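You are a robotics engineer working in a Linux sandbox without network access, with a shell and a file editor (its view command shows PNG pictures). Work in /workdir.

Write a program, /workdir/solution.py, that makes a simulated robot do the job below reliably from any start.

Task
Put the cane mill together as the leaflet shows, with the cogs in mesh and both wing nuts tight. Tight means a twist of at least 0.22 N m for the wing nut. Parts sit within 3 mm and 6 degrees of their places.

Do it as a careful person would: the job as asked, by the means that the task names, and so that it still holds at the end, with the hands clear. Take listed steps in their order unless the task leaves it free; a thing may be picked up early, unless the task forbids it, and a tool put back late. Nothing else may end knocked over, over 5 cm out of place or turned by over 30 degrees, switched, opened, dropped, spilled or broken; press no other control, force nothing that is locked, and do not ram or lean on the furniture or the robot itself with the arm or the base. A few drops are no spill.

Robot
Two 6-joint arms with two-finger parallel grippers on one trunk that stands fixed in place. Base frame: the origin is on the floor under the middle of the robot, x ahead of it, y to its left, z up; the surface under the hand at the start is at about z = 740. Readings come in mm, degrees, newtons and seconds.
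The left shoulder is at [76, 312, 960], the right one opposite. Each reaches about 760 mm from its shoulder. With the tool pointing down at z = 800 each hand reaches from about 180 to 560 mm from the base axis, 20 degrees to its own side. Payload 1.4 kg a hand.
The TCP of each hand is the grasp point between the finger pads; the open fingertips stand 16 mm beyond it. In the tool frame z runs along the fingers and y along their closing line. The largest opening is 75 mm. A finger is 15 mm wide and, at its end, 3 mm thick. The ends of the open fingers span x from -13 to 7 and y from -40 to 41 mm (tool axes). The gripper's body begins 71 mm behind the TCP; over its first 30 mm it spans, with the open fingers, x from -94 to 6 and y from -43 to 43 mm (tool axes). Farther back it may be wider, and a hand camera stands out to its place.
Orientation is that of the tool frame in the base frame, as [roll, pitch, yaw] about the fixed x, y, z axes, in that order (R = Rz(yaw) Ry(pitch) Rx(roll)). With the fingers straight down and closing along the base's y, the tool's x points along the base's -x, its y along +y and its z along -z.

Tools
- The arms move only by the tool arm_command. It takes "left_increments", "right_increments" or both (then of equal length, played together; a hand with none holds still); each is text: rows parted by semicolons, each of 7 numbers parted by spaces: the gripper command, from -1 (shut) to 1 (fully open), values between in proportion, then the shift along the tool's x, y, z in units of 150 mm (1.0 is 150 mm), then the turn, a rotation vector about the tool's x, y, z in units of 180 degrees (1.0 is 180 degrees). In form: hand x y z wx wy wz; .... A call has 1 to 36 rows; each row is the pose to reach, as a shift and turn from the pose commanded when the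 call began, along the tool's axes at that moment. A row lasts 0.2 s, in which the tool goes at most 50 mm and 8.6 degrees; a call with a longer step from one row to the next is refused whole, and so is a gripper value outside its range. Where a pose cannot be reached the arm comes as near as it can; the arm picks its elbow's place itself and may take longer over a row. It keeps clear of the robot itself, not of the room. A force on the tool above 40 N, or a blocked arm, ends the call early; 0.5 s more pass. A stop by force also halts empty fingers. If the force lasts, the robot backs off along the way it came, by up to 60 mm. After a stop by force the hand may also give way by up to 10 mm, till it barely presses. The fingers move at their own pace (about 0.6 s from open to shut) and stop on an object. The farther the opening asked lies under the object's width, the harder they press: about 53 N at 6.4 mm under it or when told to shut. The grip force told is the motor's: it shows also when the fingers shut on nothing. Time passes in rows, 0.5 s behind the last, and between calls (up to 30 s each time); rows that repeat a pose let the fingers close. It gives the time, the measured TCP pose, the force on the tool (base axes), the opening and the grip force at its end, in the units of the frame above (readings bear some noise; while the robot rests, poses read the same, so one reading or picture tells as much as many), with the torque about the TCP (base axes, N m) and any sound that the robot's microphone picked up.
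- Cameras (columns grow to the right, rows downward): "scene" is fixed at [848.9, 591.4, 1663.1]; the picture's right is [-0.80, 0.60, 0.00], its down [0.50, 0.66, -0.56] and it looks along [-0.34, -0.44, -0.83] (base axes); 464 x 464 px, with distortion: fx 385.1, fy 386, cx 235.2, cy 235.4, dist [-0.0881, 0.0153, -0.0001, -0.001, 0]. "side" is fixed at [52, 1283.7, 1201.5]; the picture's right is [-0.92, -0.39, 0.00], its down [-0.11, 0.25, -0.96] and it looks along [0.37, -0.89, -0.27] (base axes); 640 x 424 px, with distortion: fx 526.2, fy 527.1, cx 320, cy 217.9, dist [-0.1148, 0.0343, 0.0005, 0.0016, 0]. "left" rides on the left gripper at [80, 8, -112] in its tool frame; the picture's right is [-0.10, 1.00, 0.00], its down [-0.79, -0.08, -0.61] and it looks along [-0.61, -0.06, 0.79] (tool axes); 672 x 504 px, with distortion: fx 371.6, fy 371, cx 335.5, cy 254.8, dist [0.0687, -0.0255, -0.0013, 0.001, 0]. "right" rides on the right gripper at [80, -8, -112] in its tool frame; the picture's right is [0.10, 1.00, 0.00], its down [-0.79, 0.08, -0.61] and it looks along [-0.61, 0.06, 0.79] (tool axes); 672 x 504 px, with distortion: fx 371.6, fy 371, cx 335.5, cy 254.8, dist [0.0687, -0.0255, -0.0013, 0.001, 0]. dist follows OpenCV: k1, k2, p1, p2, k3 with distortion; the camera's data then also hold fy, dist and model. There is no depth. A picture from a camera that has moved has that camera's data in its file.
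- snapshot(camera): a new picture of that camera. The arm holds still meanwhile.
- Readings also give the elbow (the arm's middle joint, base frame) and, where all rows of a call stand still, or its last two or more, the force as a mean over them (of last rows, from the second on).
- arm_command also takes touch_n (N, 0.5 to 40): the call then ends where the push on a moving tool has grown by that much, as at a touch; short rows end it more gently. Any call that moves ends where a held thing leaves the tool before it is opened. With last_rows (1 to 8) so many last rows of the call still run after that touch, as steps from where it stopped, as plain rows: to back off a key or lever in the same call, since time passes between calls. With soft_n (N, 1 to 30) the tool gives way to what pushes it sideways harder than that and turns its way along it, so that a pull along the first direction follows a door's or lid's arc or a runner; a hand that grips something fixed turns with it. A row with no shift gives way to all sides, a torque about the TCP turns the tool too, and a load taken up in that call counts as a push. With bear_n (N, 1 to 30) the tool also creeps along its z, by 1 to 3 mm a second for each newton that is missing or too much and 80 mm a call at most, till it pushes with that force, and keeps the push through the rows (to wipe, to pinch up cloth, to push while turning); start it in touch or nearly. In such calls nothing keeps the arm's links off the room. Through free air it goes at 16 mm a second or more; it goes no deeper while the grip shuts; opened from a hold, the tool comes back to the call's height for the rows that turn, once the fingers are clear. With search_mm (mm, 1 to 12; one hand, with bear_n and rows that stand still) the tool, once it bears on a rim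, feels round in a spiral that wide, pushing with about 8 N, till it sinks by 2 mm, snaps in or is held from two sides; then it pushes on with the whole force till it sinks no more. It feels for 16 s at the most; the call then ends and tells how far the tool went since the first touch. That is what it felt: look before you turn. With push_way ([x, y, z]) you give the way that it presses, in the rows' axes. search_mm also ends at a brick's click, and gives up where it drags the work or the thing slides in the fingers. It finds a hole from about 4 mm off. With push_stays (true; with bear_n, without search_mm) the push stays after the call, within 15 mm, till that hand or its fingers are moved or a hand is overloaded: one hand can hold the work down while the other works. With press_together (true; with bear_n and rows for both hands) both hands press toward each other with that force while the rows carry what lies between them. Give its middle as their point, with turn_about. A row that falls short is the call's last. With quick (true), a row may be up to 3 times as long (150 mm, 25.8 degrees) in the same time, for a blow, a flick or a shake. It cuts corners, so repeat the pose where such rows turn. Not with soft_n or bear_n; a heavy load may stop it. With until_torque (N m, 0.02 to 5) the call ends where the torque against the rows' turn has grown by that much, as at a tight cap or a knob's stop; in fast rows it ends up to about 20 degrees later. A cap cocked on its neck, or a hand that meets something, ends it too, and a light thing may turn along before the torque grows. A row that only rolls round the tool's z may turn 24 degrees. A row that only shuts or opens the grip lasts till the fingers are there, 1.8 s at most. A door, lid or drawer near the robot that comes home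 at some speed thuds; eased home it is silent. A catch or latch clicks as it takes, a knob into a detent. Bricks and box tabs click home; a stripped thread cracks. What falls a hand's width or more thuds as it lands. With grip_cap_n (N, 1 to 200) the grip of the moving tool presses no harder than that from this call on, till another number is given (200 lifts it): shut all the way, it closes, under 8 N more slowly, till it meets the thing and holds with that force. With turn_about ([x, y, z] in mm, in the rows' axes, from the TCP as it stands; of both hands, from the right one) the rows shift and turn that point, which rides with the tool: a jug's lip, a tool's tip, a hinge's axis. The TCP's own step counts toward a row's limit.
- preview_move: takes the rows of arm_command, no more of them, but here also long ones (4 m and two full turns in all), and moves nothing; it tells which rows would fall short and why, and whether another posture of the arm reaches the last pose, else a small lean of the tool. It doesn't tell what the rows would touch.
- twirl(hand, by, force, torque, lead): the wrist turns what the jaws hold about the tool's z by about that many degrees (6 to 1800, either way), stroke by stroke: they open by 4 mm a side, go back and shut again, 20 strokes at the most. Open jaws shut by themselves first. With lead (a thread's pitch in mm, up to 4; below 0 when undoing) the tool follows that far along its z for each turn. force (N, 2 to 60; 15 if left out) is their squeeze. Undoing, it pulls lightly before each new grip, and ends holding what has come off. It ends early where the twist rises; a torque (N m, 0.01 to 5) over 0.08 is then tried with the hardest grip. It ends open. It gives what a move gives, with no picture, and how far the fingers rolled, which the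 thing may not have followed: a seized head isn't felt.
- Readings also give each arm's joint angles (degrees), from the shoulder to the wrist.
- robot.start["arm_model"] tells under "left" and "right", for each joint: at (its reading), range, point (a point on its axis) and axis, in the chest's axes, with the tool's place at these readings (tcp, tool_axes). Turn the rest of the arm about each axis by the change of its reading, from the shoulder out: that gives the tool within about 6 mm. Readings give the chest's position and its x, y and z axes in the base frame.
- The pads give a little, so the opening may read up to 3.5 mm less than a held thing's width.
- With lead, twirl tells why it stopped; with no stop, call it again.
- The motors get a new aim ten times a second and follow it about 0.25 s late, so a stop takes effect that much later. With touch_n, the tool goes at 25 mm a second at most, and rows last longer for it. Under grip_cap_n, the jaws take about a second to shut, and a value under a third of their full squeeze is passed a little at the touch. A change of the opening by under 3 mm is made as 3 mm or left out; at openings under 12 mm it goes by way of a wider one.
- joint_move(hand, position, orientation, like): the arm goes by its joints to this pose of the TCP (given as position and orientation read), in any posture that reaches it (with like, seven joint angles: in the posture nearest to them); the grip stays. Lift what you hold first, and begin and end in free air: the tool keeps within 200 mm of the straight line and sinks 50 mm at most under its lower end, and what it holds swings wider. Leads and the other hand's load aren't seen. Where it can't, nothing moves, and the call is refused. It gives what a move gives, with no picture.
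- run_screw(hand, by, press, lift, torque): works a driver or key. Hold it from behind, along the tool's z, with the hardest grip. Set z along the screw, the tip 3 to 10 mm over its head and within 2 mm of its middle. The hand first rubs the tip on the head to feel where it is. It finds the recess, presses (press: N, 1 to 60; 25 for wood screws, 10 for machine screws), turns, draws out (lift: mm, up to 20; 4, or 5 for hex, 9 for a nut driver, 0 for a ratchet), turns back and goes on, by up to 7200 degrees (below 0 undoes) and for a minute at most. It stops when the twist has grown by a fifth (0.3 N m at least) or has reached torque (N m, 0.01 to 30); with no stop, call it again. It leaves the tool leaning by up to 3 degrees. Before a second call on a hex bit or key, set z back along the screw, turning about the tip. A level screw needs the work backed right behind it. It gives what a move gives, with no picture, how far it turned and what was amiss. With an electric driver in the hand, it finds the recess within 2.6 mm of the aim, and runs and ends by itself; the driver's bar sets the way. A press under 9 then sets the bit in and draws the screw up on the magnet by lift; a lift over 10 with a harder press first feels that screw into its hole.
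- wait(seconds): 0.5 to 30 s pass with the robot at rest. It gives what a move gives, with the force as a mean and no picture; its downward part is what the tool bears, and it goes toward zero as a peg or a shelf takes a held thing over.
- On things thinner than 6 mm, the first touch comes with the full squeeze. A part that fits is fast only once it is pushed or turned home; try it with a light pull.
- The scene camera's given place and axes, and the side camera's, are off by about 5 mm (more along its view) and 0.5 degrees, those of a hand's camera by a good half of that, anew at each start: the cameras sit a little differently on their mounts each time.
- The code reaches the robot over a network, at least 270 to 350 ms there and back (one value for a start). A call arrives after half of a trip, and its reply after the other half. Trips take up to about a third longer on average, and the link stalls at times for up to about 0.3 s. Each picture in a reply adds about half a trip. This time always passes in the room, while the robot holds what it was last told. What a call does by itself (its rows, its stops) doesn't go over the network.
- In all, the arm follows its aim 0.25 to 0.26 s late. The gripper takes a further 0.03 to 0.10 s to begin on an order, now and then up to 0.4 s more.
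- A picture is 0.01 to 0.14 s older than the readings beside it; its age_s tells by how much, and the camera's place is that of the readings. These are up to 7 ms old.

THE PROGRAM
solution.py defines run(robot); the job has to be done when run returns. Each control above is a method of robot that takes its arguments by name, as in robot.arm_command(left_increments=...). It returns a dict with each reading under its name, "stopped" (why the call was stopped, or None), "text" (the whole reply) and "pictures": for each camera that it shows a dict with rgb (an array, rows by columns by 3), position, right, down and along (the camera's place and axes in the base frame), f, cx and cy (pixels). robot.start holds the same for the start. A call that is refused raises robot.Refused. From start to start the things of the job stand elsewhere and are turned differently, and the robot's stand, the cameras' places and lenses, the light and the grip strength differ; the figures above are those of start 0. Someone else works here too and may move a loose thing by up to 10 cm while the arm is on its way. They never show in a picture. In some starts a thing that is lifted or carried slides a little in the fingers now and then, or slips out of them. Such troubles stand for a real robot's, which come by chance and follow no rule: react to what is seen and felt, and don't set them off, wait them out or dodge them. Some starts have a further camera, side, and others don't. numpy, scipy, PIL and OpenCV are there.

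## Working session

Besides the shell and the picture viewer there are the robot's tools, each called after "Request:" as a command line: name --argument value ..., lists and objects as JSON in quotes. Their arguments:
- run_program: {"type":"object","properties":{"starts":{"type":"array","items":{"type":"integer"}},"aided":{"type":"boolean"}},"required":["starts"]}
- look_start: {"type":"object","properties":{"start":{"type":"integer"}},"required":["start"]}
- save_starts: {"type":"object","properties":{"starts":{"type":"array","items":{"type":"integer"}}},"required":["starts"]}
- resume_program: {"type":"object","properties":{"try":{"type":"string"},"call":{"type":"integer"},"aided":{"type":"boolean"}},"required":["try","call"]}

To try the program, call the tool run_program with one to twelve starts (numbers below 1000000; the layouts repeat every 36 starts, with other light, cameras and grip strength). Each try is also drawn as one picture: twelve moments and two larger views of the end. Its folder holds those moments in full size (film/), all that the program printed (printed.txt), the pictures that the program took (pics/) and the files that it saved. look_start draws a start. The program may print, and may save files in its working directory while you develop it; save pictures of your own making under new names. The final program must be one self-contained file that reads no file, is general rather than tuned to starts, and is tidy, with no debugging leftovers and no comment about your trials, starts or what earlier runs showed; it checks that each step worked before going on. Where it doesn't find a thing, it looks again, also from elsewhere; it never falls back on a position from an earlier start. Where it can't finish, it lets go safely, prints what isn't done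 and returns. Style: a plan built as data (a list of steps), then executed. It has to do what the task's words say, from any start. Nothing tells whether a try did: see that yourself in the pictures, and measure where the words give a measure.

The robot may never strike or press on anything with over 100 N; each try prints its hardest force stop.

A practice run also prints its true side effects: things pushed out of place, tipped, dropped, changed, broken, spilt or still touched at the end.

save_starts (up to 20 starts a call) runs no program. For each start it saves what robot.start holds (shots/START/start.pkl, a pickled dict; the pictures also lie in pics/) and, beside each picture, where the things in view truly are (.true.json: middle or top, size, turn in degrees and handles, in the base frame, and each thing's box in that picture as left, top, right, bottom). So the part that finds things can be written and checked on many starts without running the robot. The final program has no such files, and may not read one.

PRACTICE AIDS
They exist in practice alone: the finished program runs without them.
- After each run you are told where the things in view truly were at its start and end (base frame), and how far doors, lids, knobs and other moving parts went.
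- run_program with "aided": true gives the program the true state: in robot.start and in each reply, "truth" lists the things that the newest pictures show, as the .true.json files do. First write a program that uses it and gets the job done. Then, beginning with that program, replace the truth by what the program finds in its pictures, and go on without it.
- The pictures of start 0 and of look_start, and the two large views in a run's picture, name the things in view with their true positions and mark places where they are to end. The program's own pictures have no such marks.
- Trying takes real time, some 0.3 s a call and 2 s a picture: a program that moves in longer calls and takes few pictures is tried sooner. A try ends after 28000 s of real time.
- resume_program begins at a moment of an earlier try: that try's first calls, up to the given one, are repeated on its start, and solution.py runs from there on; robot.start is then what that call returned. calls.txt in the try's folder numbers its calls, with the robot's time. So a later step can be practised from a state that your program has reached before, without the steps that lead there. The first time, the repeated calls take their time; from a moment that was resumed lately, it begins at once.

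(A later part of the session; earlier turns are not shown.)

```bash
cd /workdir/src; cat j_grasp.py k_put.py
```

```text
# ---------------------------------------------------------------------------- taking a thing

END, TIP, PAD = (0, 0, 13), (0, 0, 9), (-3, 0, 1)       # places between the fingers, in the tool's frame
TAKING = (0, 50)                                        # heights over a thing that the hand which takes it has to reach
SQUARE, LENGTHWISE, CROSSWISE = (0, 90, 180, 270), (0, 180), (90, 270)


class Grip(NamedTuple):
    """A way to hold a thing: its point lies at the pad, across the width. A rough one will not do for fitting."""
    point: tuple
    width: float
    pad: tuple
    headings: tuple = tuple(range(0, 360, 10))      # of the hand, in the thing's frame
    cost: float = 0.0
    rough: bool = False
    bank: float = 0.0                               # at 90 degrees, the fingers close along the thing's axis
    spare: float = 8.0                              # room beside each open finger

    def tool(self, heading, pitch):
        """The tool's pose in the thing's frame."""
        R = aimed(heading, pitch, self.bank)
        return Pose(self.point - R @ self.pad, R)


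def end_to_end(length, pad=TIP):
    """The grips on both ends of a thing that lies on its side."""
    return [Grip((0, 0, length / 2), length, pad, cost=4, rough=True, bank=bank) for bank in (-90, 90)]


GRIPS = {
    "bush": [Grip((0, 0, 17), 28, TIP), Grip((0, 0, 14.5), 28, TIP, cost=2, rough=True),
             Grip((0, 0, 3), 19.5, TIP, cost=3, rough=True), *end_to_end(19),
             *[Grip((0, 0, 11), 30, TIP, cost=12, rough=True, bank=bank) for bank in (-60, -30, 30, 60)]],
    "side roller": [Grip((0, 0, 104), 12, PAD), Grip((0, 0, 48), 44, TIP, cost=3, rough=True)],
    "drive roller": [Grip((0, 0, 106), 12, PAD), Grip((0, 0, 48), 44, TIP, cost=3, rough=True)],
    "post": [Grip((0, 0, 56), 30, PAD, SQUARE), Grip((0, 0, 68), 30, PAD, SQUARE, 1), Grip((0, 0, 60), 30, TIP, SQUARE, 3),
             Grip((0, 0, 41), 30, TIP, SQUARE, 3, True)],
    "beam": [Grip((x, 0, 11), 44, TIP, LENGTHWISE, abs(x) / 6, abs(x) > 20) for x in (0, -15, 15, -35, 35, -60, 60)],
    "guide": [Grip((0, 0, 48), 66, PAD, CROSSWISE), Grip((0, 0, 48), 14, PAD, LENGTHWISE),
              *[Grip((0, y, 45), 66, TIP, CROSSWISE, 3, True) for y in (-3, 3)], *end_to_end(62, END)],
    "strainer": [Grip((0, 0, 18), 44, TIP), Grip((0, 0, 21), 44, TIP, cost=1), Grip((0, 0, 8), 44, TIP, cost=3, rough=True),
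                 *end_to_end(24, (0, 0, 22))],
    "crank": [Grip((0, 0, 14), 26, TIP, LENGTHWISE), Grip((0, 0, 22.5), 26, TIP, CROSSWISE, 2),
              Grip((60, 0, 9), 15.4, TIP, LENGTHWISE, 3), Grip((0, 0, 20), 26, END, CROSSWISE, 4, True), *end_to_end(23)],
    "grip": [Grip((0, 0, 26), 25, PAD), Grip((0, 0, 28), 25, TIP, cost=3), *end_to_end(46)],
    "wing nut": [Grip((0, 0, 10), 16.4, TIP, LENGTHWISE), *end_to_end(11, END),
                 *[Grip((0, y, 15), 43, END, CROSSWISE, 7, True) for y in (-3, 0, 3)]],
}


class Hold(NamedTuple):
    """A plan for one hand to carry a thing: the tool in the thing's frame, and where the thing goes."""
    cost: float
    arm: Arm
    thing: Thing
    grip: Grip
    tool: Pose
    goal: Pose
    final: bool = True      # not to a stop on the way


def gape(width, spare):
    return min(75.0, width + 2 * spare)


def cheapest(holds):
    return min(filter(None, holds), key=lambda hold: hold.cost, default=None)


def least_gap(points, things):
    return min(thing.model.gaps(thing.pose.inv()(points)).min() for thing in things)


def resting_places(cell, thing, stance, period):
    """Poses in this stance, turned in various ways, on free table near the middle."""
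    others, skin = cell.besides(thing), thing.model.skin(9)
    spots = sorted(itertools.product(range(330, 640, 20), range(-440, 441, 40)),
                   key=lambda spot: norm(np.subtract(spot, cell.bed.pose((0, -155, 0))[:2]) * (1.5, 1)))
    for yaw in range(0, period, 30):
        turned = upright(0, 0, TABLE, cell.bed.pose.yaw + yaw) @ stance
        for spot in spots:
            pose = turned.shifted((*(spot - turned(thing.model.middle)[:2]), 0))
            points = pose(skin)
            if points[:, 0].min() > NEAR_EDGE + 25 and least_gap(points, others) > 28:
                yield pose
                break


class Planner:
    """Finds how the hands can carry one thing to a step's place, with all others standing as they do.

    At a stop on the table the thing changes hands, is turned, or is stood up by a quarter turn.
    """

    def __init__(self, cell, thing, step):
        self.cell, self.thing, self.step, self.others = cell, thing, step, cell.besides(thing)
        self.place = cell.bed.pose @ step.place
        self.grips = GRIPS[thing.kind] + [grip._replace(spare=4.0, cost=grip.cost + 8) for grip in GRIPS[thing.kind]]
        for name in ("strain", "squeeze", "takings", "stops", "onward"):
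            setattr(self, name, functools.lru_cache(None)(getattr(self, name)))

    def strain(self, arm, pose, heights, grip, heading, pitch):
        """The cost of the arm's posture with this grip, which it has to keep at these heights over the pose."""
        R = pose.R @ aimed(heading, pitch, grip.bank)
        if abs(R[2, 1]) > (0.45 if heights == TAKING else 0.12) or R[2, 2] > -0.3 or R[2, 0] > 0.72:
            return np.inf
        tool = pose @ grip.tool(heading, pitch)
        *_, lean, roll = unchain(tool.shifted(-arm.shoulder))
        room = -1 if abs(roll) > HIGHEST[5] + 5 else min(arm.room(tool.shifted(UP * height)) for height in heights)
        awkward = abs(roll) / 40 + abs(lean) / 25 + 2.2 * abs(R[2, 0] / R[2, 2]) + 20 * abs(R[2, 1])
        return np.inf if room < 1 else 30 / (room + 1) + awkward + 60 * max(R[2, 0] - 0.55, -R[2, 0] - 0.77, 0)

    def squeeze(self, arm, pose, heights, grip, heading, pitch):
        """The cost of how near the open hand comes to the thing itself and to others."""
        tool, taking = grip.tool(heading, pitch), heights == TAKING
        own = hand_balls(2 * round(gape(grip.width, grip.spare if taking else 5) / 2), arm.side)
        for height in (0, 6, 12) if taking else (0,):
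            if (self.thing.model.gaps(tool(own[:, :3]) + height * pose.R[2]) - own[:, 3] - 6 * (own[:, 2] < -60)).min() < 1:
                return np.inf
        postures = [arm.posture_for((pose @ tool).shifted(UP * (heights[0] + height))) for height in (0, 12, 25, 45)]
        opening = gape(grip.width, grip.spare if taking else 4)
        if self.cell.clearances(arm, postures[:1], self.others, opening)[0] < -2:
            return np.inf
        gap = self.cell.clearances(arm, postures, self.others, opening, tips=False).min()
        return np.inf if gap < 1.5 else 24 / min(gap, 12) - 2

    def takings(self, arm, start):
        """The ways (cost, grip, heading, pitch) in which the arm reaches the thing."""
        ways = [(grip.cost + self.strain(arm, start, TAKING, grip._replace(spare=0, cost=0), *way), grip, *way)
                for grip in self.grips for way in itertools.product(grip.headings, [0] if grip.bank else range(-180, 180, 5))]
        return sorted((way for way in ways if way[0] < np.inf), key=lambda way: way[0])

    def hold(self, arm, start, goal, final=True):
        """The best way for this arm to carry the thing from start to the goal: the step's place, or a stop.

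        A thing that is tipped on the way to a stop may be let go while it still leans.
        """
        step, kind, best, least = self.step, self.thing.kind, None, np.inf
        heights = (step.let_go, max(step.entry, step.via[2]) + 18) if final else (0, 38)
        slack = 0 if final or abs(start.tilt - goal.tilt) < 30 else LEANS.get(kind, 0)
        for first, grip, heading, pitch in self.takings(arm, start):
            if first > least or final and grip.rough:
                continue
            plain, leans = grip._replace(spare=0, cost=0), {0} if grip.bank else {0, slack, -slack}
            ends = [((heading + spin) % 360, pitch + lean) for spin in range(0, 360, PERIODS.get(kind, 10)) for lean in leans]
            costs = [first + self.strain(arm, goal, heights, plain, *end) + 2 * (end[1] != pitch) for end in ends]
            for cost, end in sorted(zip(costs, ends)):
                if cost < least:
                    cost += self.squeeze(arm, start, TAKING, grip, heading, pitch)
                if cost < least:
                    cost += self.squeeze(arm, goal, heights, plain, *end)
                if cost < least:
                    tool = grip.tool(heading, pitch)
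                    best, least = Hold(cost, arm, self.thing, grip, tool, goal @ grip.tool(*end) @ tool.inv(), final), cost
        return best

    def stops(self, lying):
        kind = self.thing.kind
        period = 360 if lying else PERIODS.get(kind, 30) * (not kind.endswith("roller"))
        return [pose for stance in STANCES[kind][lying:][:1] for pose in resting_places(self.cell, self.thing, stance, period)]

    def onward(self, start, count):
        """The best first carry from this pose by way of so many stops at the most, at the cost of the whole way."""
        arms = self.cell.arms
        if not count:
            return cheapest(self.hold(arms[hand], start, self.place) for hand in self.step.hands)
        best = self.onward(start, count - 1)
        if not best or best.cost > (25 if start.tilt > 45 else 13):
            for stop in self.stops(False) + (self.stops(True) if start.tilt > 45 and start is self.thing.pose else []):
                rest, toll = self.onward(stop, count - 1), 6 if stop.tilt > 45 else 2
                if rest and (not best or rest.cost + toll + 2 < best.cost):
                    hold = cheapest(self.hold(arm, start, stop, False) for arm in arms.values())
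                    weight = 0.3 if start.tilt < 45 else 0.8
                    best = cheapest([best, hold and hold._replace(cost=rest.cost + toll + weight * hold.cost)])
        return best


def plan_carry(cell, step, things):
    """The next carry of one of the things on its way to the step's place, or None."""
    planners = [Planner(cell, thing, step) for thing in things]
    for count in range(4):
        best = cheapest(planner.onward(planner.thing.pose, count) for planner in planners)
        if best and (best.cost < 13 or count > 1 or count and best.cost < 40):
            break
    return best


def close_on(arm, goal):
    """From just over it, brings the open fingers to the goal pose."""
    arm.aim(TIP, goal, 1.5)
    for short in (2.0, 0.3, 0.0):
        if arm.tool(TIP)[2] - goal(TIP)[2] > 1.3:
            arm.sink(TIP, goal(TIP)[2] + short, free=short > 1)


def seize(cell, hold):
    """Goes over the thing, looks at it from near and from nearer, and grips it."""
    arm, thing, width = hold.arm, hold.thing, hold.grip.width
    others, spin = cell.besides(thing), thing.kind in PERIODS or thing.pose.tilt > 45

    def over(height):
        return (thing.pose @ hold.tool).shifted(UP * height)

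    cell.make_way(arm, [over(0)])
    cell.go(arm, cell.way_out(arm, over(60), gape(width, 14)), opening=gape(width, 14), rest=2)
    support = pin_down(cell.picture(arm), thing, others, 8, 8 * spin, DEPTHS)
    note("far", support, thing.pose.p)
    if support < 0.27:
        raise Lost(thing, "is not where it was")
    arm.slide(over(25), opening=gape(width, hold.grip.spare), rest=2)
    nearer = pin_down(cell.picture(arm), thing, others, 4, 3 * spin, DEPTHS[:3])
    note("near", nearer, thing.pose.p)
    if nearer < 0.45 * support:
        raise Lost(thing, "has been moved")
    arm.slide(over(10), 40, rest=2)
    close_on(arm, over(0))
    grasp = arm.tool.inv() @ thing.pose
    arm.grip(0, grip_cap_n=200)
    if not (0.55 * width if hold.grip.rough else width - 4.5) < arm.width < width + 2.5:
        arm.slacken(gape(max(width, arm.width), hold.grip.spare))
        arm.slide(over(60), 40, learn=False)
        raise Lost(thing, "was missed by the fingers")
    point = grasp(hold.grip.point)
    if len(hold.grip.headings) <= len(SQUARE) or hold.grip.bank:
        grasp = grasp.turned_about(point, turn(np.degrees(np.cross(grasp.R @ hold.tool.R[:, 1], (0, 1, 0)))))
    thing.haunts = [thing.pose, hold.goal]
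    arm.held, arm.grasp, arm.span = thing, grasp.shifted((0, -point[1], 0)), arm.width


def lift(cell, arm):
    """Raises the held thing straight up until it is free of all others."""
    others, skin = cell.besides(arm.held), arm.tool(arm.load())
    for rise in (48, 70, 100, 130):
        if least_gap(skin + UP * rise, others) > 3:
            break
    arm.slide(arm.tool.shifted(UP * rise), 40, learn=False)


def let_go(cell, arm, pose):
    """Opens the fingers as far as there is room, and rises till the camera shows the thing."""
    thing, spares = arm.held, (10, 8, 6, 4)
    roomy = [cell.clearances(arm, [arm.posture], opening=gape(arm.width, spare), tips=False)[0] > 3 for spare in spares]
    arm.held, thing.pose, thing.haunts = None, pose, []
    arm.slacken(gape(arm.width, spares[np.argmax(roomy[:-1] + [True])]))
    top = thing.pose(thing.model.corners)[:, 2].max()
    arm.slide(arm.tool.shifted(UP * max(top + 30 - arm.tool.p[2], 25)), 50, rest=2, learn=False)


# ----------------------------------------------------------------------------- fitting a part

class Step(NamedTuple):
    """One piece of work on one part."""
    name: str
    work: Callable
    kind: str
    place: Pose             # in the bed's frame
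    entry: float = 0.0      # how far over its place the part begins to go in
    onto: tuple = ()        # the earlier steps whose parts it meets, from the first to the last
    via: tuple = (0, 0, 0)  # a point that it has to come by, counted from its place
    let_go: float = 0.0     # how far over its place it may be let go
    twist: float = 0.0      # how far it is turned to the right before it is let go
    hands: tuple = ("left", "right")


YAW_PLAY = {"post": 2.0, "side roller": 3.0, "drive roller": 1.5, "guide": 0.7, "beam": 0.3, "crank": 1.0}
TRIES = 12


def shifted_goal(cell, step, goal, which=0):
    """The goal, moved along with one of the parts that the thing has to meet."""
    if not step.onto:
        return goal
    part, mouth = cell.built[step.onto[which]], goal.p + UP * step.entry
    move = part.pose @ part.seat.inv()
    return goal.nudged(np.r_[(move(mouth) - mouth)[:2], 0, 0, 0, move.yaw * (step.kind == "crank")])


def receivers(cell, step):
    """The parts that the step has to meet, and how far each may have moved."""
    parts = [cell.built[name] for name in step.onto]
    return {part: loose(0.5, 0.5, 0.3, *[0.05 if part.kind == "beam" else 0.4] * 2,
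                        {"beam": 0.3, "bush": 0}.get(part.kind, 3)) for part in parts}


def lowest_hold(cell, arm, goal, entry):
    """How far over the goal the hand has to let go so that it touches nothing."""
    heights = np.arange(0, entry, 1.0)[:12]
    postures = [arm.posture_for(goal.shifted(UP * height) @ arm.grasp.inv()) for height in heights]
    return heights[np.argmax(np.r_[cell.clearances(arm, postures)[:-1] > 0, True])]


def feel_in(cell, arm, step, seat, count):
    """From just over its place, lowers the held thing into it; tells whether it got to the bottom.

    Each further try aims a little farther out, to another side.
    """
    mouth, goal, entry = shifted_goal(cell, step, seat), shifted_goal(cell, step, seat, -1), step.entry
    floor, outward = lowest_hold(cell, arm, goal, entry), (goal.p - arm.shoulder) * (1, 1, 0)
    offset = (0.4 * np.eye(3) + 0.85 * count ** 0.55 * rot_z(137 * count - 137)) @ outward / norm(outward)

    def height():
        return (arm.tool @ arm.grasp).p[2] - goal.p[2]

    def push(force):
        return Push(-force * UP, arm.grasp.p)

    arm.aim(arm.grasp.p, mouth.shifted(offset + UP * entry) @ arm.grasp.inv(), 0.7, YAW_PLAY.get(step.kind))
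    note("aimed", floor, mouth)
    arm.sink(arm.grasp.p, goal.p[2] + entry - 3)
    note("sunk", mouth)
    arm.press(push(5))
    note("pressed", mouth)
    for again, force in enumerate((3, 6, 6)):
        if again and floor + 4 < height() < entry - 4.5:
            cell.look(arm)
            note("stuck", goal)
            arm.slide(goal.shifted(UP * (height() + 2)) @ arm.grasp.inv(), 20, learn=False)
        if floor + 2 + 2 * (again > 1) < height() < entry - 4.5:
            arm.slide(goal.shifted(UP * (floor - 2)) @ arm.grasp.inv(), 45, push=push(force), learn=False)
            note("home", goal)
    return height() < min(floor + 4, entry - 4.5) and norm(((arm.tool @ arm.grasp).p - goal.p)[:2]) < 9


def bring(cell, arm, step, goal):
    """Carries the held thing to over its goal, with the other hand's camera looking on."""
    via = cell.bed.pose.R @ (*step.via[:2], max(step.via[2], step.entry))
    ends = [goal.shifted(shift) @ arm.grasp.inv() for shift in (via + 22 * UP, 0 * UP)]
    cell.make_way(arm, ends)
    cell.go(arm, cell.way_out(arm, ends[0]), rest=2)
    cell.watch(arm, ends, [Thing(step.kind, goal.shifted(UP * (step.entry + 10))), *receivers(cell, step)])
    cell.look(arm)
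    note("staged", goal)
    near = shifted_goal(cell, step, goal).shifted(via + 12 * UP) @ arm.grasp.inv()
    if any(step.via) or norm((arm.tool.p - near.p)[:2]) > 10:
        arm.slide(near, 30, rest=2, learn=False)


def in_place(cell, step, thing):
    """Whether the thing sits in the step's place; how it is turned counts where pegs or rods decide that."""
    miss = thing.pose.minus(shifted_goal(cell, step, cell.bed.pose @ step.place, -1))
    if step.twist:
        miss[2] = max(miss[2], 0) if miss[2] > -10 else miss[2]
    return (norm(miss[:3]) < 3.5 and thing.pose.tilt < 6
            and (thing.kind not in ("guide", "beam") or abs(wrap(miss[5], 180)) < 5))


def check_seat(cell, arm, thing, entry):
    """Looks where the thing that the arm has let go has come to rest."""
    views, goal, found = cell.look(arm), thing.pose, []
    for rise, aside in ((0, 0), (4, 0), (8, 0), (entry, 0), (0, 18), (entry, 12)):
        thing.pose = goal.shifted(UP * rise)
        if aside:
            search(views, thing, cell.things, loose(aside, aside, 0, 0, 0, 10 * (thing.kind in PERIODS)), (10, 6, 4, 2))
        fit(views, [thing], cell.things, {thing: loose(1, 1, 2, 2, 2, 3 * (thing.kind in PERIODS))}, (4, 3, 2, 1.5, 1, 1))
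        found.append((edge_support(views, thing, cell.things)[0] - 0.08 * (rise + aside > 0), thing.pose))
    support, thing.pose = best_of(found)
    note("left", thing.pose.minus(goal), tuple(pair[0] for pair in found))
    if support < 0.36:
        thing.pose = goal
        raise Lost(thing, "is not to be seen in its place")


def put(cell, arm, step, seat):
    """Carries the held thing to its seat, fits it there, lets go and looks how it sits."""
    thing = arm.held
    bring(cell, arm, step, seat)
    for count in range(TRIES):
        arm.slide(shifted_goal(cell, step, seat).shifted(UP * (step.entry + 10)) @ arm.grasp.inv(), 30, rest=2, learn=False)
        cell.look(arm, receivers(cell, step))
        note("looked", shifted_goal(cell, step, seat), *[thing.pose.minus(thing.seat) for thing in receivers(cell, step)])
        if feel_in(cell, arm, step, seat, count):
            break
        arm.slide(arm.tool.shifted(UP * (seat.p[2] + step.entry + 20 - (arm.tool @ arm.grasp).p[2])), 40, learn=False)
    else:
        raise Trouble(f"the {thing.kind} does not go into its place")
    goal = shifted_goal(cell, step, seat, -1)
    if step.twist:
        arm.follow(arm.arc(arm.tool, goal.p, -step.twist, 35), Push(-4 * UP, arm.grasp.p), learn=False)
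        goal = Pose(goal.p, rot_z((arm.tool @ arm.grasp).yaw))
        note("twisted", goal)
    let_go(cell, arm, goal)
    check_seat(cell, arm, thing, step.entry)
```

```bash
cd /workdir/src; cat l_relay.py m_nut.py
```

```text
# ------------------------------------------------------------- setting a part down on the way

def set_down(cell, arm, goal):
    """Carries the held thing to the goal on the table and lets go of it there."""
    thing = arm.held
    goal = goal.shifted(UP * (TABLE - goal(thing.model.corners)[:, 2].min()))
    tool = goal @ arm.grasp.inv()
    cell.make_way(arm, [tool])
    cell.go(arm, cell.way_out(arm, tool.shifted(UP * 40)))
    arm.slide(tool.shifted(UP * 14), 50, learn=False)
    arm.slide(tool.shifted(UP * -2), 15, push=Push(-1.5 * UP), learn=False)
    note("down", goal)
    let_go(cell, arm, goal)
    if goal.tilt > 3:
        rests = examine(cell, thing)
    else:
        rests = pin_down(cell.picture(arm), thing, cell.besides(thing), 8, 8, DEPTHS) > 0.3
    note("rests", rests, thing.pose.minus(goal))
    if not rests:
        raise Lost(thing, "has not stayed where it was set down")


def set_aside(cell, arm):
    """Frees the hand by setting what it holds on the table."""
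    thing = arm.held
    for stance in STANCES[thing.kind][thing.kind.endswith("roller"):]:
        spins = range(0, 360, PERIODS.get(thing.kind, 30))
        for place, spin in itertools.product(resting_places(cell, thing, stance, 360), spins):
            pose = place @ upright(0, 0, 0, spin)
            tool = pose @ arm.grasp.inv()
            if (arm.room(tool) > 3 and abs(tool.R[2, 1]) < 0.3
                    and cell.clearances(arm, [arm.posture_for(tool)], cell.besides(thing), 75)[0] > 0):
                return set_down(cell, arm, pose)


def plan_shoves(cell, arm, thing):
    """Poses of the shut hand, each with the shift by which it would push the thing to more room, best first."""
    others, skin, ways = cell.besides(thing), thing.pose(thing.model.skin(4)), []
    middle, low, high = skin.mean(0), skin[:, 2].min(), skin[:, 2].max()
    outward = np.degrees(np.arctan2(*(middle - arm.shoulder)[1::-1]))
    for way, length in itertools.product(range(0, 360, 20), (25, 60)):
        shift = rot_z(way)[:, 0] * length
        gaps = [least_gap(skin + share * shift, others) for share in np.linspace(0, 1, 5)]
        if min(gaps) > min(gaps[0], 4) - 2 and (skin + shift)[:, 0].min() > NEAR_EDGE + 25:
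            too_far = max(norm((middle + shift - arm.shoulder)[:2]) - 440, abs((middle + shift)[1]) - 420, 0)
            ways.append((min(gaps[-1], 40) - 0.4 * too_far + cell.dice.uniform(0, 6), way, length))
    for _, way, length in sorted(ways, reverse=True):
        along, across, _ = ((skin - middle) @ rot_z(way)).T
        for aside, level, back in itertools.product((0, 0.6, -0.6), (8, 0.8 * (high - low)), (12, 30)):
            behind = along[np.abs(across - aside * across.max()) < 7].min(initial=0) - back
            tip = middle * (1, 1, 0) + rot_z(way) @ (behind, aside * across.max(), low + level)
            shift = rot_z(way)[:, 0] * (length + back - 5)
            for swing, pitch in itertools.product((0, 40, -40, 80, -80), (0, 15, 30, 45)):
                R = aimed(outward + swing, pitch)
                yield Pose(tip - R @ END, R), shift


def shove(cell, thing):
    """Pushes a thing that no hand can take toward free table nearer by, and looks how it lies then."""
    arm, others = cell.nearest(thing.pose.p), cell.besides(thing)
    for pose, shift in plan_shoves(cell, arm, thing):
        ends = [pose.shifted(move) for move in (0 * UP, 20 * UP, 45 * UP, shift / 2, shift, shift + 45 * UP)]
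        if all(arm.room(end) > 1 and cell.clearances(arm, [arm.posture_for(end)], things, 0)[0] > 2.5
               for end, things in zip(ends, [cell.things] * 3 + [others] * 3)):
            break
    else:
        raise Lost(thing, "lies so that no hand gets at it")
    note("shove", thing.pose.p, pose.p, shift)
    cell.go(arm, cell.way_out(arm, ends[2]), opening=0)
    for end in (ends[1], ends[0], ends[4], ends[4].shifted(-8 * shift / norm(shift)), ends[5]):
        arm.slide(end, 25, learn=False)
    thing.pose = thing.pose.shifted(shift * (1 - 10 / norm(shift)))
    if not examine(cell, thing):
        raise Lost(thing, "has not gone where it was pushed")


def fit_part(cell, step):
    """Builds in a part of the step's kind. One that has been dropped is taken first."""
    for _ in range(10):
        things = sorted(cell.loose(step.kind), key=lambda thing: thing.pose.p[0])
        for thing in things:
            if in_place(cell, step, thing):
                seat, period = cell.bed.pose @ step.place, PERIODS.get(thing.kind, 1)
                thing.seat = seat @ upright(0, 0, 0, period * round((thing.pose.yaw - seat.yaw) / period))
                if thing.kind in LANDMARKS:
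                    thing.pose = upright(*(thing.pose.p + seat.p)[:2] / 2, seat.p[2], thing.pose.yaw)
                return thing
        strays = [thing for thing in things if thing.pose.tilt > 10 or thing.pose.p[2] > TABLE + 12]
        hold = plan_carry(cell, step, strays or things[:3])
        if not hold:
            shove(cell, (strays or things)[0])
            continue
        note("plan", hold.final, hold.arm.name, hold.cost, (hold.goal @ hold.tool).R[:, 2] * 10, hold.grip.point)
        seize(cell, hold)
        lift(cell, hold.arm)
        note("took", hold.arm.width, np.array(hold.arm.reply[hold.arm.name + "_wrist_force"]), hold.arm.grasp.inv().p - hold.tool.p)
        checkpoint(step.name + "_held", goal=hold.goal)
        if hold.final:
            put(cell, hold.arm, step, hold.goal)
        else:
            set_down(cell, hold.arm, hold.goal)
    raise Trouble(f"the {step.kind} cannot be brought to its place")


def fit_crank(cell, step):
    """Builds in the crank, turned as the square end of the drive roller stands."""
    roller = cell.built[step.onto[0]]
    find_square(cell, roller)
    spin = upright(0, 0, 0, wrap(roller.pose.yaw - cell.bed.pose.yaw, 90))
    roller.seat = Pose(roller.seat.p, rot_z(roller.pose.yaw))
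    return fit_part(cell, step._replace(place=step.place @ spin))


# ------------------------------------------------------------------- turning a part in its place

def find_turn(views, thing, scene, spins):
    """Fits a thing that may have turned about its axis by one of these angles; returns how well it shows."""
    start, found = thing.pose, []
    for spin in spins:
        thing.pose = start @ upright(0, 0, 0, spin)
        fit(views, [thing], scene, {thing: loose(0.6, 0.6, 1, 0, 0, 8)}, (6, 4, 3, 2, 1.5, 1))
        found.append((edge_support(views, thing, scene)[0] - 0.0005 * abs(spin), thing.pose))
        if found[-1][0] > 0.6:
            break
    support, thing.pose = best_of(found)
    return support


def square_up(cell, step):
    """Looks how a part that is built in is turned, and turns it till it stands as the leaflet shows."""
    thing, riders = cell.built[step.onto[0]], [cell.built[name] for name in step.onto[1:]]
    seat, period = cell.bed.pose @ step.place, PERIODS[step.kind]
    spins = sorted(range(-min(period // 2, 60), min(period // 2, 60) + 1, 3 if period > 180 else 15), key=abs)
    for count, swing in enumerate((0, 30, -30, 15, -15, 0)):
        before = thing.pose
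        view = cell.face(cell.arms[step.hands[0]], thing.pose(thing.model.middle), 230, 20, swing)
        support = find_turn([view], thing, cell.besides(*riders), spins)
        angle = wrap(seat.yaw - thing.pose.yaw, period)
        note("square", support, angle)
        if support < 0.3:
            thing.pose = before
            continue
        for rider in riders:
            rider.pose = thing.pose @ before.inv() @ rider.pose
        if abs(angle) < (3 if step.kind == "post" else 1.4 + 0.6 * count):
            return thing
        hold = cheapest(Planner(cell, thing, step).hold(arm, thing.pose, thing.pose) for arm in cell.arms.values())
        if not hold:
            break
        arm = hold.arm
        seize(cell, hold)
        angle = wrap(seat.yaw - (arm.tool @ arm.grasp).yaw, period)
        arm.follow(arm.arc(arm.tool, thing.pose.p, angle, 15), learn=False)
        let_go(cell, arm, Pose(thing.pose.p, rot_z((arm.tool @ arm.grasp).yaw)))
    raise Trouble(f"the {step.kind} does not stand square")


# ---------------------------------------------------------------------- tightening a wing nut
# The hand cannot stand upright over a rod. It leans and goes round the rod, stroke by stroke.

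SWEEP, THREAD = 130.0, 1.25             # degrees of the longest stroke; mm per turn
NUT_GAPE, NUT_SQUEEZE = 58.0, 16.0      # the light grip gives way if the nut seats in a quick stroke
WING_PLAY = 23.0                        # degrees that the wings can turn between fingers that hold the hub
SEATED, TIGHT = 0.3, 0.5                # N m as read, with friction: the twist that ends a stroke, and the last one


def stroke_length(wings, near_seat):
    """How far before its end a stroke begins, given how far before that end the wings point.

    Where the fingers cannot lie along the wings, they shut so that they drive the nut on, or,
    near its seat, on the ends of the wings.
    """
    wings = (wings - 30) % 180 + 30
    return wings if wings < SWEEP else wings - 84 if near_seat else SWEEP


def tighten(cell, step):
    """Runs a wing nut down its rod, and twists it until it is tight."""
    arm, nut, axis = cell.arms[step.hands[0]], cell.built[step.onto[0]], cell.bed.pose(step.place.p)
    middle = np.degrees(np.arctan2(*(axis - arm.shoulder)[1::-1]))
    last, near_seat = middle - SWEEP / 2, False

    def height():
        return nut.pose.p[2] - axis[2]

    def hand(heading, rise=0.0):
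        return upright(*axis, heading) @ Grip((0, 0, max(height() + 8.5, 10) + rise), 0, TIP).tool(0, pitch)

    def heading():
        return wrap(arm.tool.yaw + 180)

    def first():
        return last + stroke_length(nut.pose.yaw - last, near_seat)

    def twist():
        return arm.reply[arm.name + "_moment"][2]

    def go_round(goal, pace, **options):
        return arm.follow(arm.arc(hand(heading()), axis, goal - heading(), pace), learn=False, **options)

    def look():
        nut.pose = upright(*axis[:2], nut.pose.p[2], nut.pose.yaw)
        support = find_turn(cell.look(arm), nut, cell.things, (0, 15, 30, -15, 50, 70, 90, -40, -65))
        note("nut", support, nut.pose.p - axis, nut.pose.yaw, heading(), arm.tool(TIP) - axis)
        if support < 0.15:
            arm.slide(hand(middle, 30), 50, learn=False)
            raise Lost(nut, "is not to be seen on its rod")

    def stroke():
        """Turns the gripped nut to the end of the sweep; tells whether it has come to resist."""
        start, ahead = heading(), wrap(nut.pose.yaw - heading(), 180)
        ahead = ahead if arm.width > 39 else np.clip(ahead, -WING_PLAY, WING_PLAY)
        stopped = go_round(last, 14 if near_seat else 55, until_torque=SEATED, quick=not near_seat)
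        nut.pose = upright(*nut.pose.p + UP * (heading() - start) * THREAD / 360, heading() + ahead)
        note("stroke", start, ahead, heading(), arm.width, twist() * 100, stopped and stopped[20:70])
        return "torque" in (stopped or "") or twist() > TIGHT

    def holds_twist():
        arm.slacken()
        arm.grip(0, grip_cap_n=200)
        start = heading()
        for asked in np.arange(0.6, 2.5, 0.25) * TIGHT:
            arm.press(Push(twist=-asked))
            note("twist", asked * 100, heading(), arm.width, (arm.sent - arm.posture - arm.bias)[3:], np.array(arm.reply[arm.name + "_moment"]) * 100, np.array(arm.reply[arm.name + "_wrist_force"]))
            if start - heading() > 12 or arm.width < 13:
                break
            if twist() > TIGHT:
                return True
        return False

    for pitch in range(15, 37, 2):
        if min(arm.room(hand(last + turned, 5)) for turned in (0, SWEEP)) > 6:
            break
    note("pitch", pitch, last)
    cell.other(arm).watching = False
    cell.make_way(arm, [hand(last + turned) for turned in (0, SWEEP / 2, SWEEP)])
    cell.go(arm, hand(middle, 35), opening=NUT_GAPE, rest=2)
    look()
    arm.slide(hand(middle), 30, learn=False)
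    for _ in range(36):
        go_round(first(), 70, quick=True, rest=2)
        look()
        near_seat = near_seat or height() < 1.5
        if abs(first() - heading()) > 5:
            go_round(first(), 60)
        if abs(hand(0)(TIP)[2] - arm.tool(TIP)[2]) > 3:
            arm.sink(TIP, hand(0)(TIP)[2], 25)
        arm.grip(0, grip_cap_n=NUT_SQUEEZE)
        note("gripped", arm.width)
        askew = 19 < arm.width < 39
        resists = askew or stroke()
        near_seat, tight = near_seat or resists, resists and not askew and height() < 4 and holds_twist()
        arm.slacken(NUT_GAPE)
        if tight:
            break
    go_round(middle, 70)
    arm.slide(hand(middle, 35), 50, learn=False)
    if not tight:
        raise Trouble("the wing nut does not get tight")
    return nut
```

```bash
cd /workdir/runs; for s in 124 125 126; do echo "=== $s"; awk '/ crank$/{p=1} p' 031_start$s/notes.txt | cut -c1-200 | head -60; done
```

```text
=== 124
    795 2018 crank
    799 2031 square end 0.6 0.2 0.3 [-0.9 -0.8  0.4 -0.2  0.2 -1.1]
    801 2036 square end 1.2 0.4 0.5 [ 1.3 -2.1 -0.6 -0.3 -0.  -4.4]
    801 2036 plan False right 13.3 [  0.   0. -10.] 0.0 0.0 22.5
    803 2046 far 0.6 [ 433.7 -263.   734. ]
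    805 2048 near 0.6 [ 433.5 -262.4  735.7]
    811 2061 took 25.6 [-0.1 -0.3 -3.3] [ 0.  -0.8 -0.5]
    815 2076 down [ 1.9 -5.4 -5.6] [-0.8 -0.2  0. ] F [ 0.  -0.1  4. ]
    818 2080 rests True [-4.7 -2.9 -4.6 -0.4  0.   0.5]
    818 2080 plan True left 8.7 [ 5.7 -0.6 -8.2] 0.0 0.0 22.5
    821 2090 far 0.7 [ 435.  -172.8  735.1]
    823 2093 near 0.7 [ 435.6 -172.2  735.4]
    830 2108 took 25.6 [ 1.   0.1 -2.5] [ 0.  -0.1  0.7]
    834 2121 slide 0.5 0.5 0.5 0.4
    834 2121 staged [-1.  -2.2 36.6] [-1.9  0.4 -1.2] F [ 0.3 -0.4 -0.3]
    837 2125 slide 0.6 0.5 0.5 0.5
    837 2125 looked [-0.2  0.2 20.9] [-1.1  0.2  0.5] F [ 4.  -1.8 -0.6] [ 0.8  3.   0.4  0.5  0.5 -0.2]
    839 2134 aimed 0.0 [ 0.3  0.4 20.5] [-1.   0.3 -0.1] F [-1.6  1.7 -1.7]
    840 2136 sunk [-0.2 -0.4  9.3] [-2.1  1.  -0.1] F [-1.8  1.  -0.9]
    841 2138 pressed [-1.  -1.8 -0.4] [-2.9  1.5 -0.1] F [ 1.3 -0.4  2.6]
    845 2142 left [ 0.9  0.5  0.6  0.3 -1.3  0.4] 0.4 0.2 0.1 0.1 0.4 0.1
    845 2142 crank square
    848 2153 square 0.7 5.7
    851 2164 far 0.7 [513.6  40.4 893.1]
    853 2167 near 0.6 [513.2  40.7 895.3]
    864 2193 square 0.5 2.5
    867 2204 far 0.6 [514.2  39.8 891.5]
    869 2208 near 0.6 [513.   40.6 893.3]
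    881 2234 square 0.6 3.2
    884 2246 far 0.6 [514.4  39.2 891.4]
    886 2249 near 0.6 [513.1  40.9 893.1]
    897 2273 square 0.6 1.8
    897 2273 grip
    897 2273 plan True right 4.5 [ 3.6  2.1 -9.1] 0.0 0.0 26.0
    899 2281 far 0.5 [ 575.2 -351.8  734.7]
    901 2284 near 0.6 [ 574.3 -350.3  734.9]
    907 2297 took 24.0 [-0.8 -0.3 -0.7] [-4.3  0.7 -1.2]
    911 2308 slide 0.7
    911 2308 staged [-2.4  1.9 50.4] [-1.5 -0.6  0.4] F [-4.1 -1.  -1.3]
    914 2313 slide 0.7
    914 2313 looked [-1.4 -4.3 37.9] [-0.9 -0.4  0.4] F [1.7 1.  0.9] [ 2.4  1.9 -0.7  1.4 -0.   5.4]
    916 2321 aimed 0.0 [ 0.2  0.5 39.1] [ 0.1 -0.9 -0.1] F [-1.5  0.4 -1. ]
    917 2323 sunk [ 0.6  0.6 29.6] [-0.8 -1.5 -0.2] F [-1.8 -0.8  1.1]
    918 2325 pressed [ 0.2  0.6 27.9] [-0.9 -1.4 -0. ] F [0.7 0.2 5. ]
    922 2329 slide 0.7
    922 2329 looked [-1.1 -3.9 35.9] [-1.1 -0.6  0.3] F [4.8 1.9 0.5] [ 2.4  2.  -0.2  2.   0.6  5.9]
    925 2339 aimed 0.0 [ 0.   0.5 31.2] [-0.3 -1.  -0.1] F [ 1.4 -0.7 -0.1]
    926 2341 sunk [-0.4  0.2 29.6] [-0.4 -1.1 -0.1] F [-0.4 -1.   0.8]
    927 2343 pressed [-1.   0.2 28.2] [-0.7 -1.1 -0. ] F [-0.3 -0.2  7.3]
    931 2346 slide 0.7
    931 2346 looked [-0.8 -3.4 38.1] [-1.  -0.7  0.1] F [3.7 2.1 0.7] [2.2 2.1 0.1 2.2 1.2 6.1]
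    934 2357 aimed 0.0 [-1.4  1.7 44. ] [ 0.3 -0.6 -0.1] F [-0.4 -1.3  0.6]
    935 2359 sunk [-1.2  1.7 21.8] [-2.  -1.6 -0.1] F [-2.6 -1.9 -1.7]
    936 2361 pressed [ 1.2 -4.2  8.1] [-4.2 -2.6 -0. ] F [1.4 0.7 2.5]
    937 2363 home [-0.8 -1.4  1.1] [-0.3 -0.   0. ] F [2.5 0.9 5.4]
!! heard thud
    941 2367 left [34.4 28.  -0.1  1.3  1.2  0. ] 0.1 0.0 0.0 0.1 0.1 0.1
grip: the grip is not to be seen in its place
    941 2367 grip
    946 2382 examined grip -0.0 [510.5 -86.5 900.1] 88.9 [0.1 1.  0. ] -7.1 87.0 -9.4 87.0 -10.4 87.0 -11.9 88.0 -61.3 100.0 -11.9 88.0 -40.2 86.0
=== 125
    915 2314 crank
    919 2328 square end 0.4 0.3 0.3 [-0.1 -4.  -0.3  0.2 -0.5  0.2]
    921 2333 square end 0.8 0.4 0.5 [ -0.7  -3.6  -0.2   0.3  -0.  -10.1]
    921 2333 plan False right 13.6 [  0.   0. -10.] 0.0 0.0 22.5
    923 2342 far 0.6 [ 384.1 -218.8  737.4]
    925 2345 near 0.7 [ 383.6 -218.4  737.4]
    931 2358 took 25.8 [-0.4 -0.5 -3. ] [ 0.  -0.2  0. ]
    935 2372 down [ 2.3 -2.9 -3.9] [-0.5 -0.6 -0.1] F [0.4 1.  4. ]
    938 2376 rests True [-3.  -2.8 -3.8 -0.4 -0.1  0.2]
    938 2376 plan True left 9.4 [ 5.7 -1.  -8.2] 0.0 0.0 22.5
    941 2386 far 0.7 [ 435.7 -174.8  738.1]
    943 2389 near 0.6 [ 435.3 -175.7  738. ]
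    950 2403 took 25.6 [ 0.3 -0.5 -2.6] [0.  0.7 0.8]
    954 2415 slide 0.5 0.6 0.5 0.4
    954 2415 staged [-2.2 -3.6 38.6] [-2.6  0.3 -0.3] F [ 2.  -2.6 -0.3]
    957 2420 slide 0.6
    957 2420 looked [ 0.2 -0.5 21. ] [-0.2 -0.2 -4.3] F [ 3.1 -2.9 -0.7] [ 0.4  1.9 -0.6 -0.6  1.   3.7]
    959 2428 aimed 0.0 [ 0.8  0.3 20.6] [-0. -2. -0.] F [ 0.1 -0.5 -0.8]
    960 2429 sunk [ 0.3 -0.3 13.8] [-0.7 -1.5 -0. ] F [-3.8  2.7  0.1]
    961 2431 pressed [ 0.4 -1.2 12.1] [-1.  -1.5 -0.1] F [-3.   1.6  4.7]
    965 2435 slide 0.6
    965 2435 looked [-0.3  0.2 25.6] [ 0.1 -0.2 -2.4] F [ 0.2 -0.2 -0.9] [ 0.4  1.9 -0.4 -0.6  1.1  6.2]
    968 2445 aimed 0.0 [ 1.   1.8 26.6] [ 0.6 -1.6  0. ] F [ 0.1 -0.4 -2.4]
    969 2448 sunk [ 0.5  1.2 16.6] [-0.3 -1.   0.1] F [-1.6  0.8  0.9]
    970 2450 pressed [ 1.   1.2 14.7] [-0.5 -0.9 -0. ] F [-4.1  2.6  6.2]
    974 2453 slide 0.6
    974 2453 looked [-0.2 -0.1 22.4] [-0.4  0.1 -1.4] F [ 3.2 -2.1 -0.7] [ 0.5  1.9 -0.4 -0.6  1.1  7.8]
    976 2461 aimed 0.0 [-0.3 -0.1 20.8] [-0.3 -0.3 -0.2] F [ 0.5 -0.9  0.2]
    977 2463 sunk [-0.7 -0.8 13.9] [-1.   0.1 -0.1] F [-2.6  0.8  0. ]
    978 2464 pressed [-0.3 -2.8 -1. ] [-2.6  0.8 -0.5] F [ 0.6 -0.8  4.2]
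    982 2468 left [-0.9 -1.5  1.3  1.4 -1.5  1. ] 0.4 0.0 0.0 0.0 0.4 0.1
    982 2468 crank square
    985 2479 square 0.8 1.4
    988 2489 far 0.6 [515.5  44.8 893.9]
    990 2492 near 0.6 [514.9  45.  894.6]
    1002 2518 square 0.6 1.3
    1002 2518 grip
    1002 2518 plan True right 5.8 [ 5.5  3.3 -7.7] 0.0 0.0 26.0
    1004 2526 far 0.6 [ 665.6 -395.2  736.6]
    1006 2529 near 0.7 [ 665.6 -394.6  736.7]
    1013 2543 took 23.8 [-0.5  0.6 -1.3] [ 0.2 -0.   1.2]
    1017 2555 slide 0.5 0.7 0.6 0.5
    1017 2555 staged [ 0.1  1.9 55.5] [-1.5 -0.6 -0.2] F [2.7 0.8 0.2]
    1021 2561 slide 0.7
    1021 2561 looked [-2.7 -0.7 40. ] [-0.3  0.3  0.2] F [ 0.3  0.8 -1. ] [ 2.4  0.5  0.2  1.4 -0.4  9.9]
    1022 2566 aimed 4.0 [-0.5  0.4 39.9] [-0.1 -0.2 -0.4] F [-0.1 -1.1 -1. ]
    1023 2568 sunk [-0.5  0.1 27.6] [-1.3 -0.7 -0.3] F [-1.4 -0.2  0.4]
    1024 2570 pressed [ 2.9 -8.9  8.4] [-4.7 -2.  -0.2] F [0.6 1.3 3.5]
    1025 2572 home [ 1.5 -5.1  1.1] [-1.1 -0.5 -0.1] F [2.7 0.9 1.7]
!! heard thud
    1029 2576 left [ 4.3 -5.4 30.7 -0.3 -0.5 -0. ] 0.1 0.0 0.1 0.1 0.2 0.2
grip: the grip is not to be seen in its place
    1029 2576 grip
    1034 2589 examined grip 0.0 [547.5 -65.3 782. ] 14.6 [0.3 0.  1. ] 1.6 13.0 -3.7 87.0 -4.5 77.0 -7.9 167.0 -12.2 89.0 2.9 15.0 -7.9 167.0
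    1036 2595 sought [536.4 -72.8 740. ] 0.3 811.6 512.7 740.0 0.0 0.4 603.3 -35.0 750.4 87.0
    1040 2610 examined grip 0.9 [565.4 -55.  749.9] 87.0 [0.9 0.5 0.1] 85.3 67.0 83.2 87.0 79.8 87.0 74.6 90.0 85.3 67.0 72.9 89.0 67.3 98.0
grip: the grip lies so that no hand gets at it
    1040 2610 grip
    1044 2652 examined grip 0.7 [569.  -59.8 750.5] 87.1 [0.8 0.6 0.1] 69.3 87.0 68.1 77.0 68.0 69.0 66.3 87.0 68.0 69.0 64.4 88.0 59.7 93.0
grip: the grip lies so that no hand gets at it
=== 126
    810 2003 crank
    814 2016 square end 0.2 0.2 0.2 [-7.8  1.1  2.4  0.  -0.  -7.9]
    816 2021 square end 0.8 0.4 0.4 [ 0.8 -0.9  0.6  0.1  0.  -5.6]
    816 2021 plan False right 13.0 [  0.   0. -10.] 0.0 0.0 22.5
    818 2031 far 0.6 [ 399.7 -245.8  734.8]
    820 2034 near 0.6 [ 399.  -245.9  736.2]
    826 2047 took 25.8 [-0.8  0.4 -2.5] [ 0.  -0.5  0.3]
    830 2061 down [ 0.9 -5.2 -5.8] [-0.9 -0.3  0.2] F [-0.7 -0.4  4. ]
    833 2065 rests True [-5.3 -1.2 -4.6 -0.4  0.1  0.4]
    833 2065 plan True left 8.7 [ 5.7 -0.7 -8.2] 0.0 0.0 22.5
    836 2075 far 0.8 [ 432.4 -173.5  736.8]
    838 2078 near 0.7 [ 432.5 -173.4  736.9]
    844 2092 took 25.5 [-0.8 -0.8 -3.3] [0.  0.4 1. ]
    848 2105 slide 0.5 0.5 0.4 0.4
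    848 2105 staged [ 0.8 -2.4 34.8] [-2.5  0.4 -1. ] F [-0.3  1.1 -0.9]
    851 2110 slide 0.5 0.5 0.5 0.5
    851 2110 looked [-1.1 -0.5 23.6] [-0.4  0.2 -1.6] F [ 3.6 -2.6 -0.9] [0.4 1.  0.1 0.1 0.3 1.6]
    852 2115 aimed 0.0 [ 0.6  0.4 23.2] [-0.2 -0.9 -0.2] F [ 0.   0.4 -1.3]
    853 2118 sunk [-0.4 -1.1  6.2] [-1.8  0.2 -0.2] F [-2.1  1.1 -2. ]
    854 2119 pressed [-0.5 -1.9 -0.9] [-2.6  0.6 -0.2] F [ 0.9 -1.   3. ]
    858 2123 left [-0.   0.3  1.5  0.9 -0.4  0.5] 0.5 0.2 0.1 0.1 0.4 0.1
    858 2123 crank square
    862 2136 square 0.7 4.8
    865 2146 far 0.7 [512.1  38.2 894.1]
    867 2149 near 0.6 [512.4  38.1 895.9]
    876 2170 square 0.7 2.1
    879 2181 far 0.5 [511.   37.5 895.3]
    881 2183 near 0.5 [515.2  37.5 894.6]
    892 2209 square 0.6 2.2
    892 2209 grip
    892 2209 plan True right 5.1 [ 4.3  2.5 -8.7] 0.0 0.0 26.0
    894 2219 far 0.6 [ 628.4 -436.8  734. ]
    896 2222 near 0.6 [ 628.1 -436.9  733.5]
    902 2236 took 23.9 [ 0.1 -0.2 -1.2] [-3.7  0.6 -2.4]
    906 2248 slide 0.6
    906 2248 staged [ 0.2  2.8 53.9] [-1.4 -0.7  0. ] F [ 3.8  1.2 -0.2]
    910 2254 slide 0.6 0.6 0.5 0.3
    910 2254 looked [-0.8 -0.9 38.5] [-1.1 -0.4  0.3] F [3.6 0.9 0.5] [ 5.   2.5 -2.5  0.5  0.1  4.5]
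    912 2262 aimed 0.0 [-0.6  0.7 37.8] [-0.8 -0.6  0.2] F [-0.4 -0.1  0.6]
    913 2264 sunk [-0.2 -0.1 22.4] [-2.4 -1.3  0.2] F [-2.8 -1.2  0.1]
    914 2266 pressed [ 2.1 -4.1 10.3] [-4.2 -2.3  0.2] F [0.7 1.3 1.8]
    915 2268 home [ 0.8 -4.5  1.8] [-0.6 -0.   0. ] F [1.2 0.3 5.5]
!! heard thud
    919 2272 left [-0.6 -0.6  1.6  1.1 -1.1 -0. ] 0.2 0.1 0.1 0.1 0.1 0.1
grip: the grip is not to be seen in its place
    919 2272 grip
    925 2289 examined grip 0.1 [546.  -72.  895.2] 21.4 [ 0.4 -0.   0.9] 3.8 23.0 -6.7 156.0 -7.1 101.0 -7.6 1.0 -37.0 76.0 3.8 23.0 -6.7 156.0
    927 2297 sought [523.8 -79.2 740. ] 0.3 567.5 -133.7 739.8 0.0 0.6 571.1 -106.8 750.3 87.0
    931 2308 examined grip 1.2 [ 572.  -106.4  749.7] 86.8 [ 0.5 -0.9  0.1] 111.5 87.0 111.5 87.0 111.5 87.0 105.2 86.0 104.7 87.0 105.2 86.0 67.7 99.0
    931 2308 shove [ 572.  -106.4  749.7] [ 599.5 -116.9  770.7] [-51.3 -43.1   0. ]
    941 2351 examined grip 1.1 [ 549.5 -116.2  748.6] 85.6 [-0.2 -1.   0.1] 114.2 86.0 114.0 86.0 114.0 86.0 113.6 85.0 68.2 113.0 108.6 85.0 77.2 101.0
    941 2351 plan True right 23.4 [ 4.4 -3.7 -8.2] 0.0 0.0 28.0
    943 2362 far 0.4 [ 545.6 -117.1  744.1]
    945 2365 near 0.3 [ 544.6 -118.6  745. ]
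    951 2377 took 24.7 [-1.  -0.6 -1. ] [-0.4 -0.  -0.7]
    956 2394 slide 0.8
    956 2394 staged [ 0.   2.6 52. ] [-0.9 -0.2 -0.6] F [-1.5 -2.6 -0.7]
    960 2399 slide 0.8
    960 2399 looked [-3.7 -1.1 36.8] [-0.4  0.1  0.3] F [2.1 3.4 0.2] [ 5.5  2.3 -2.4  0.7  0.1  3.8]
    963 2410 aimed 9.0 [-1.1  0.8 49.7] [ 0.9 -0.6 -0. ] F [-0.2  0.4  0.7]
```

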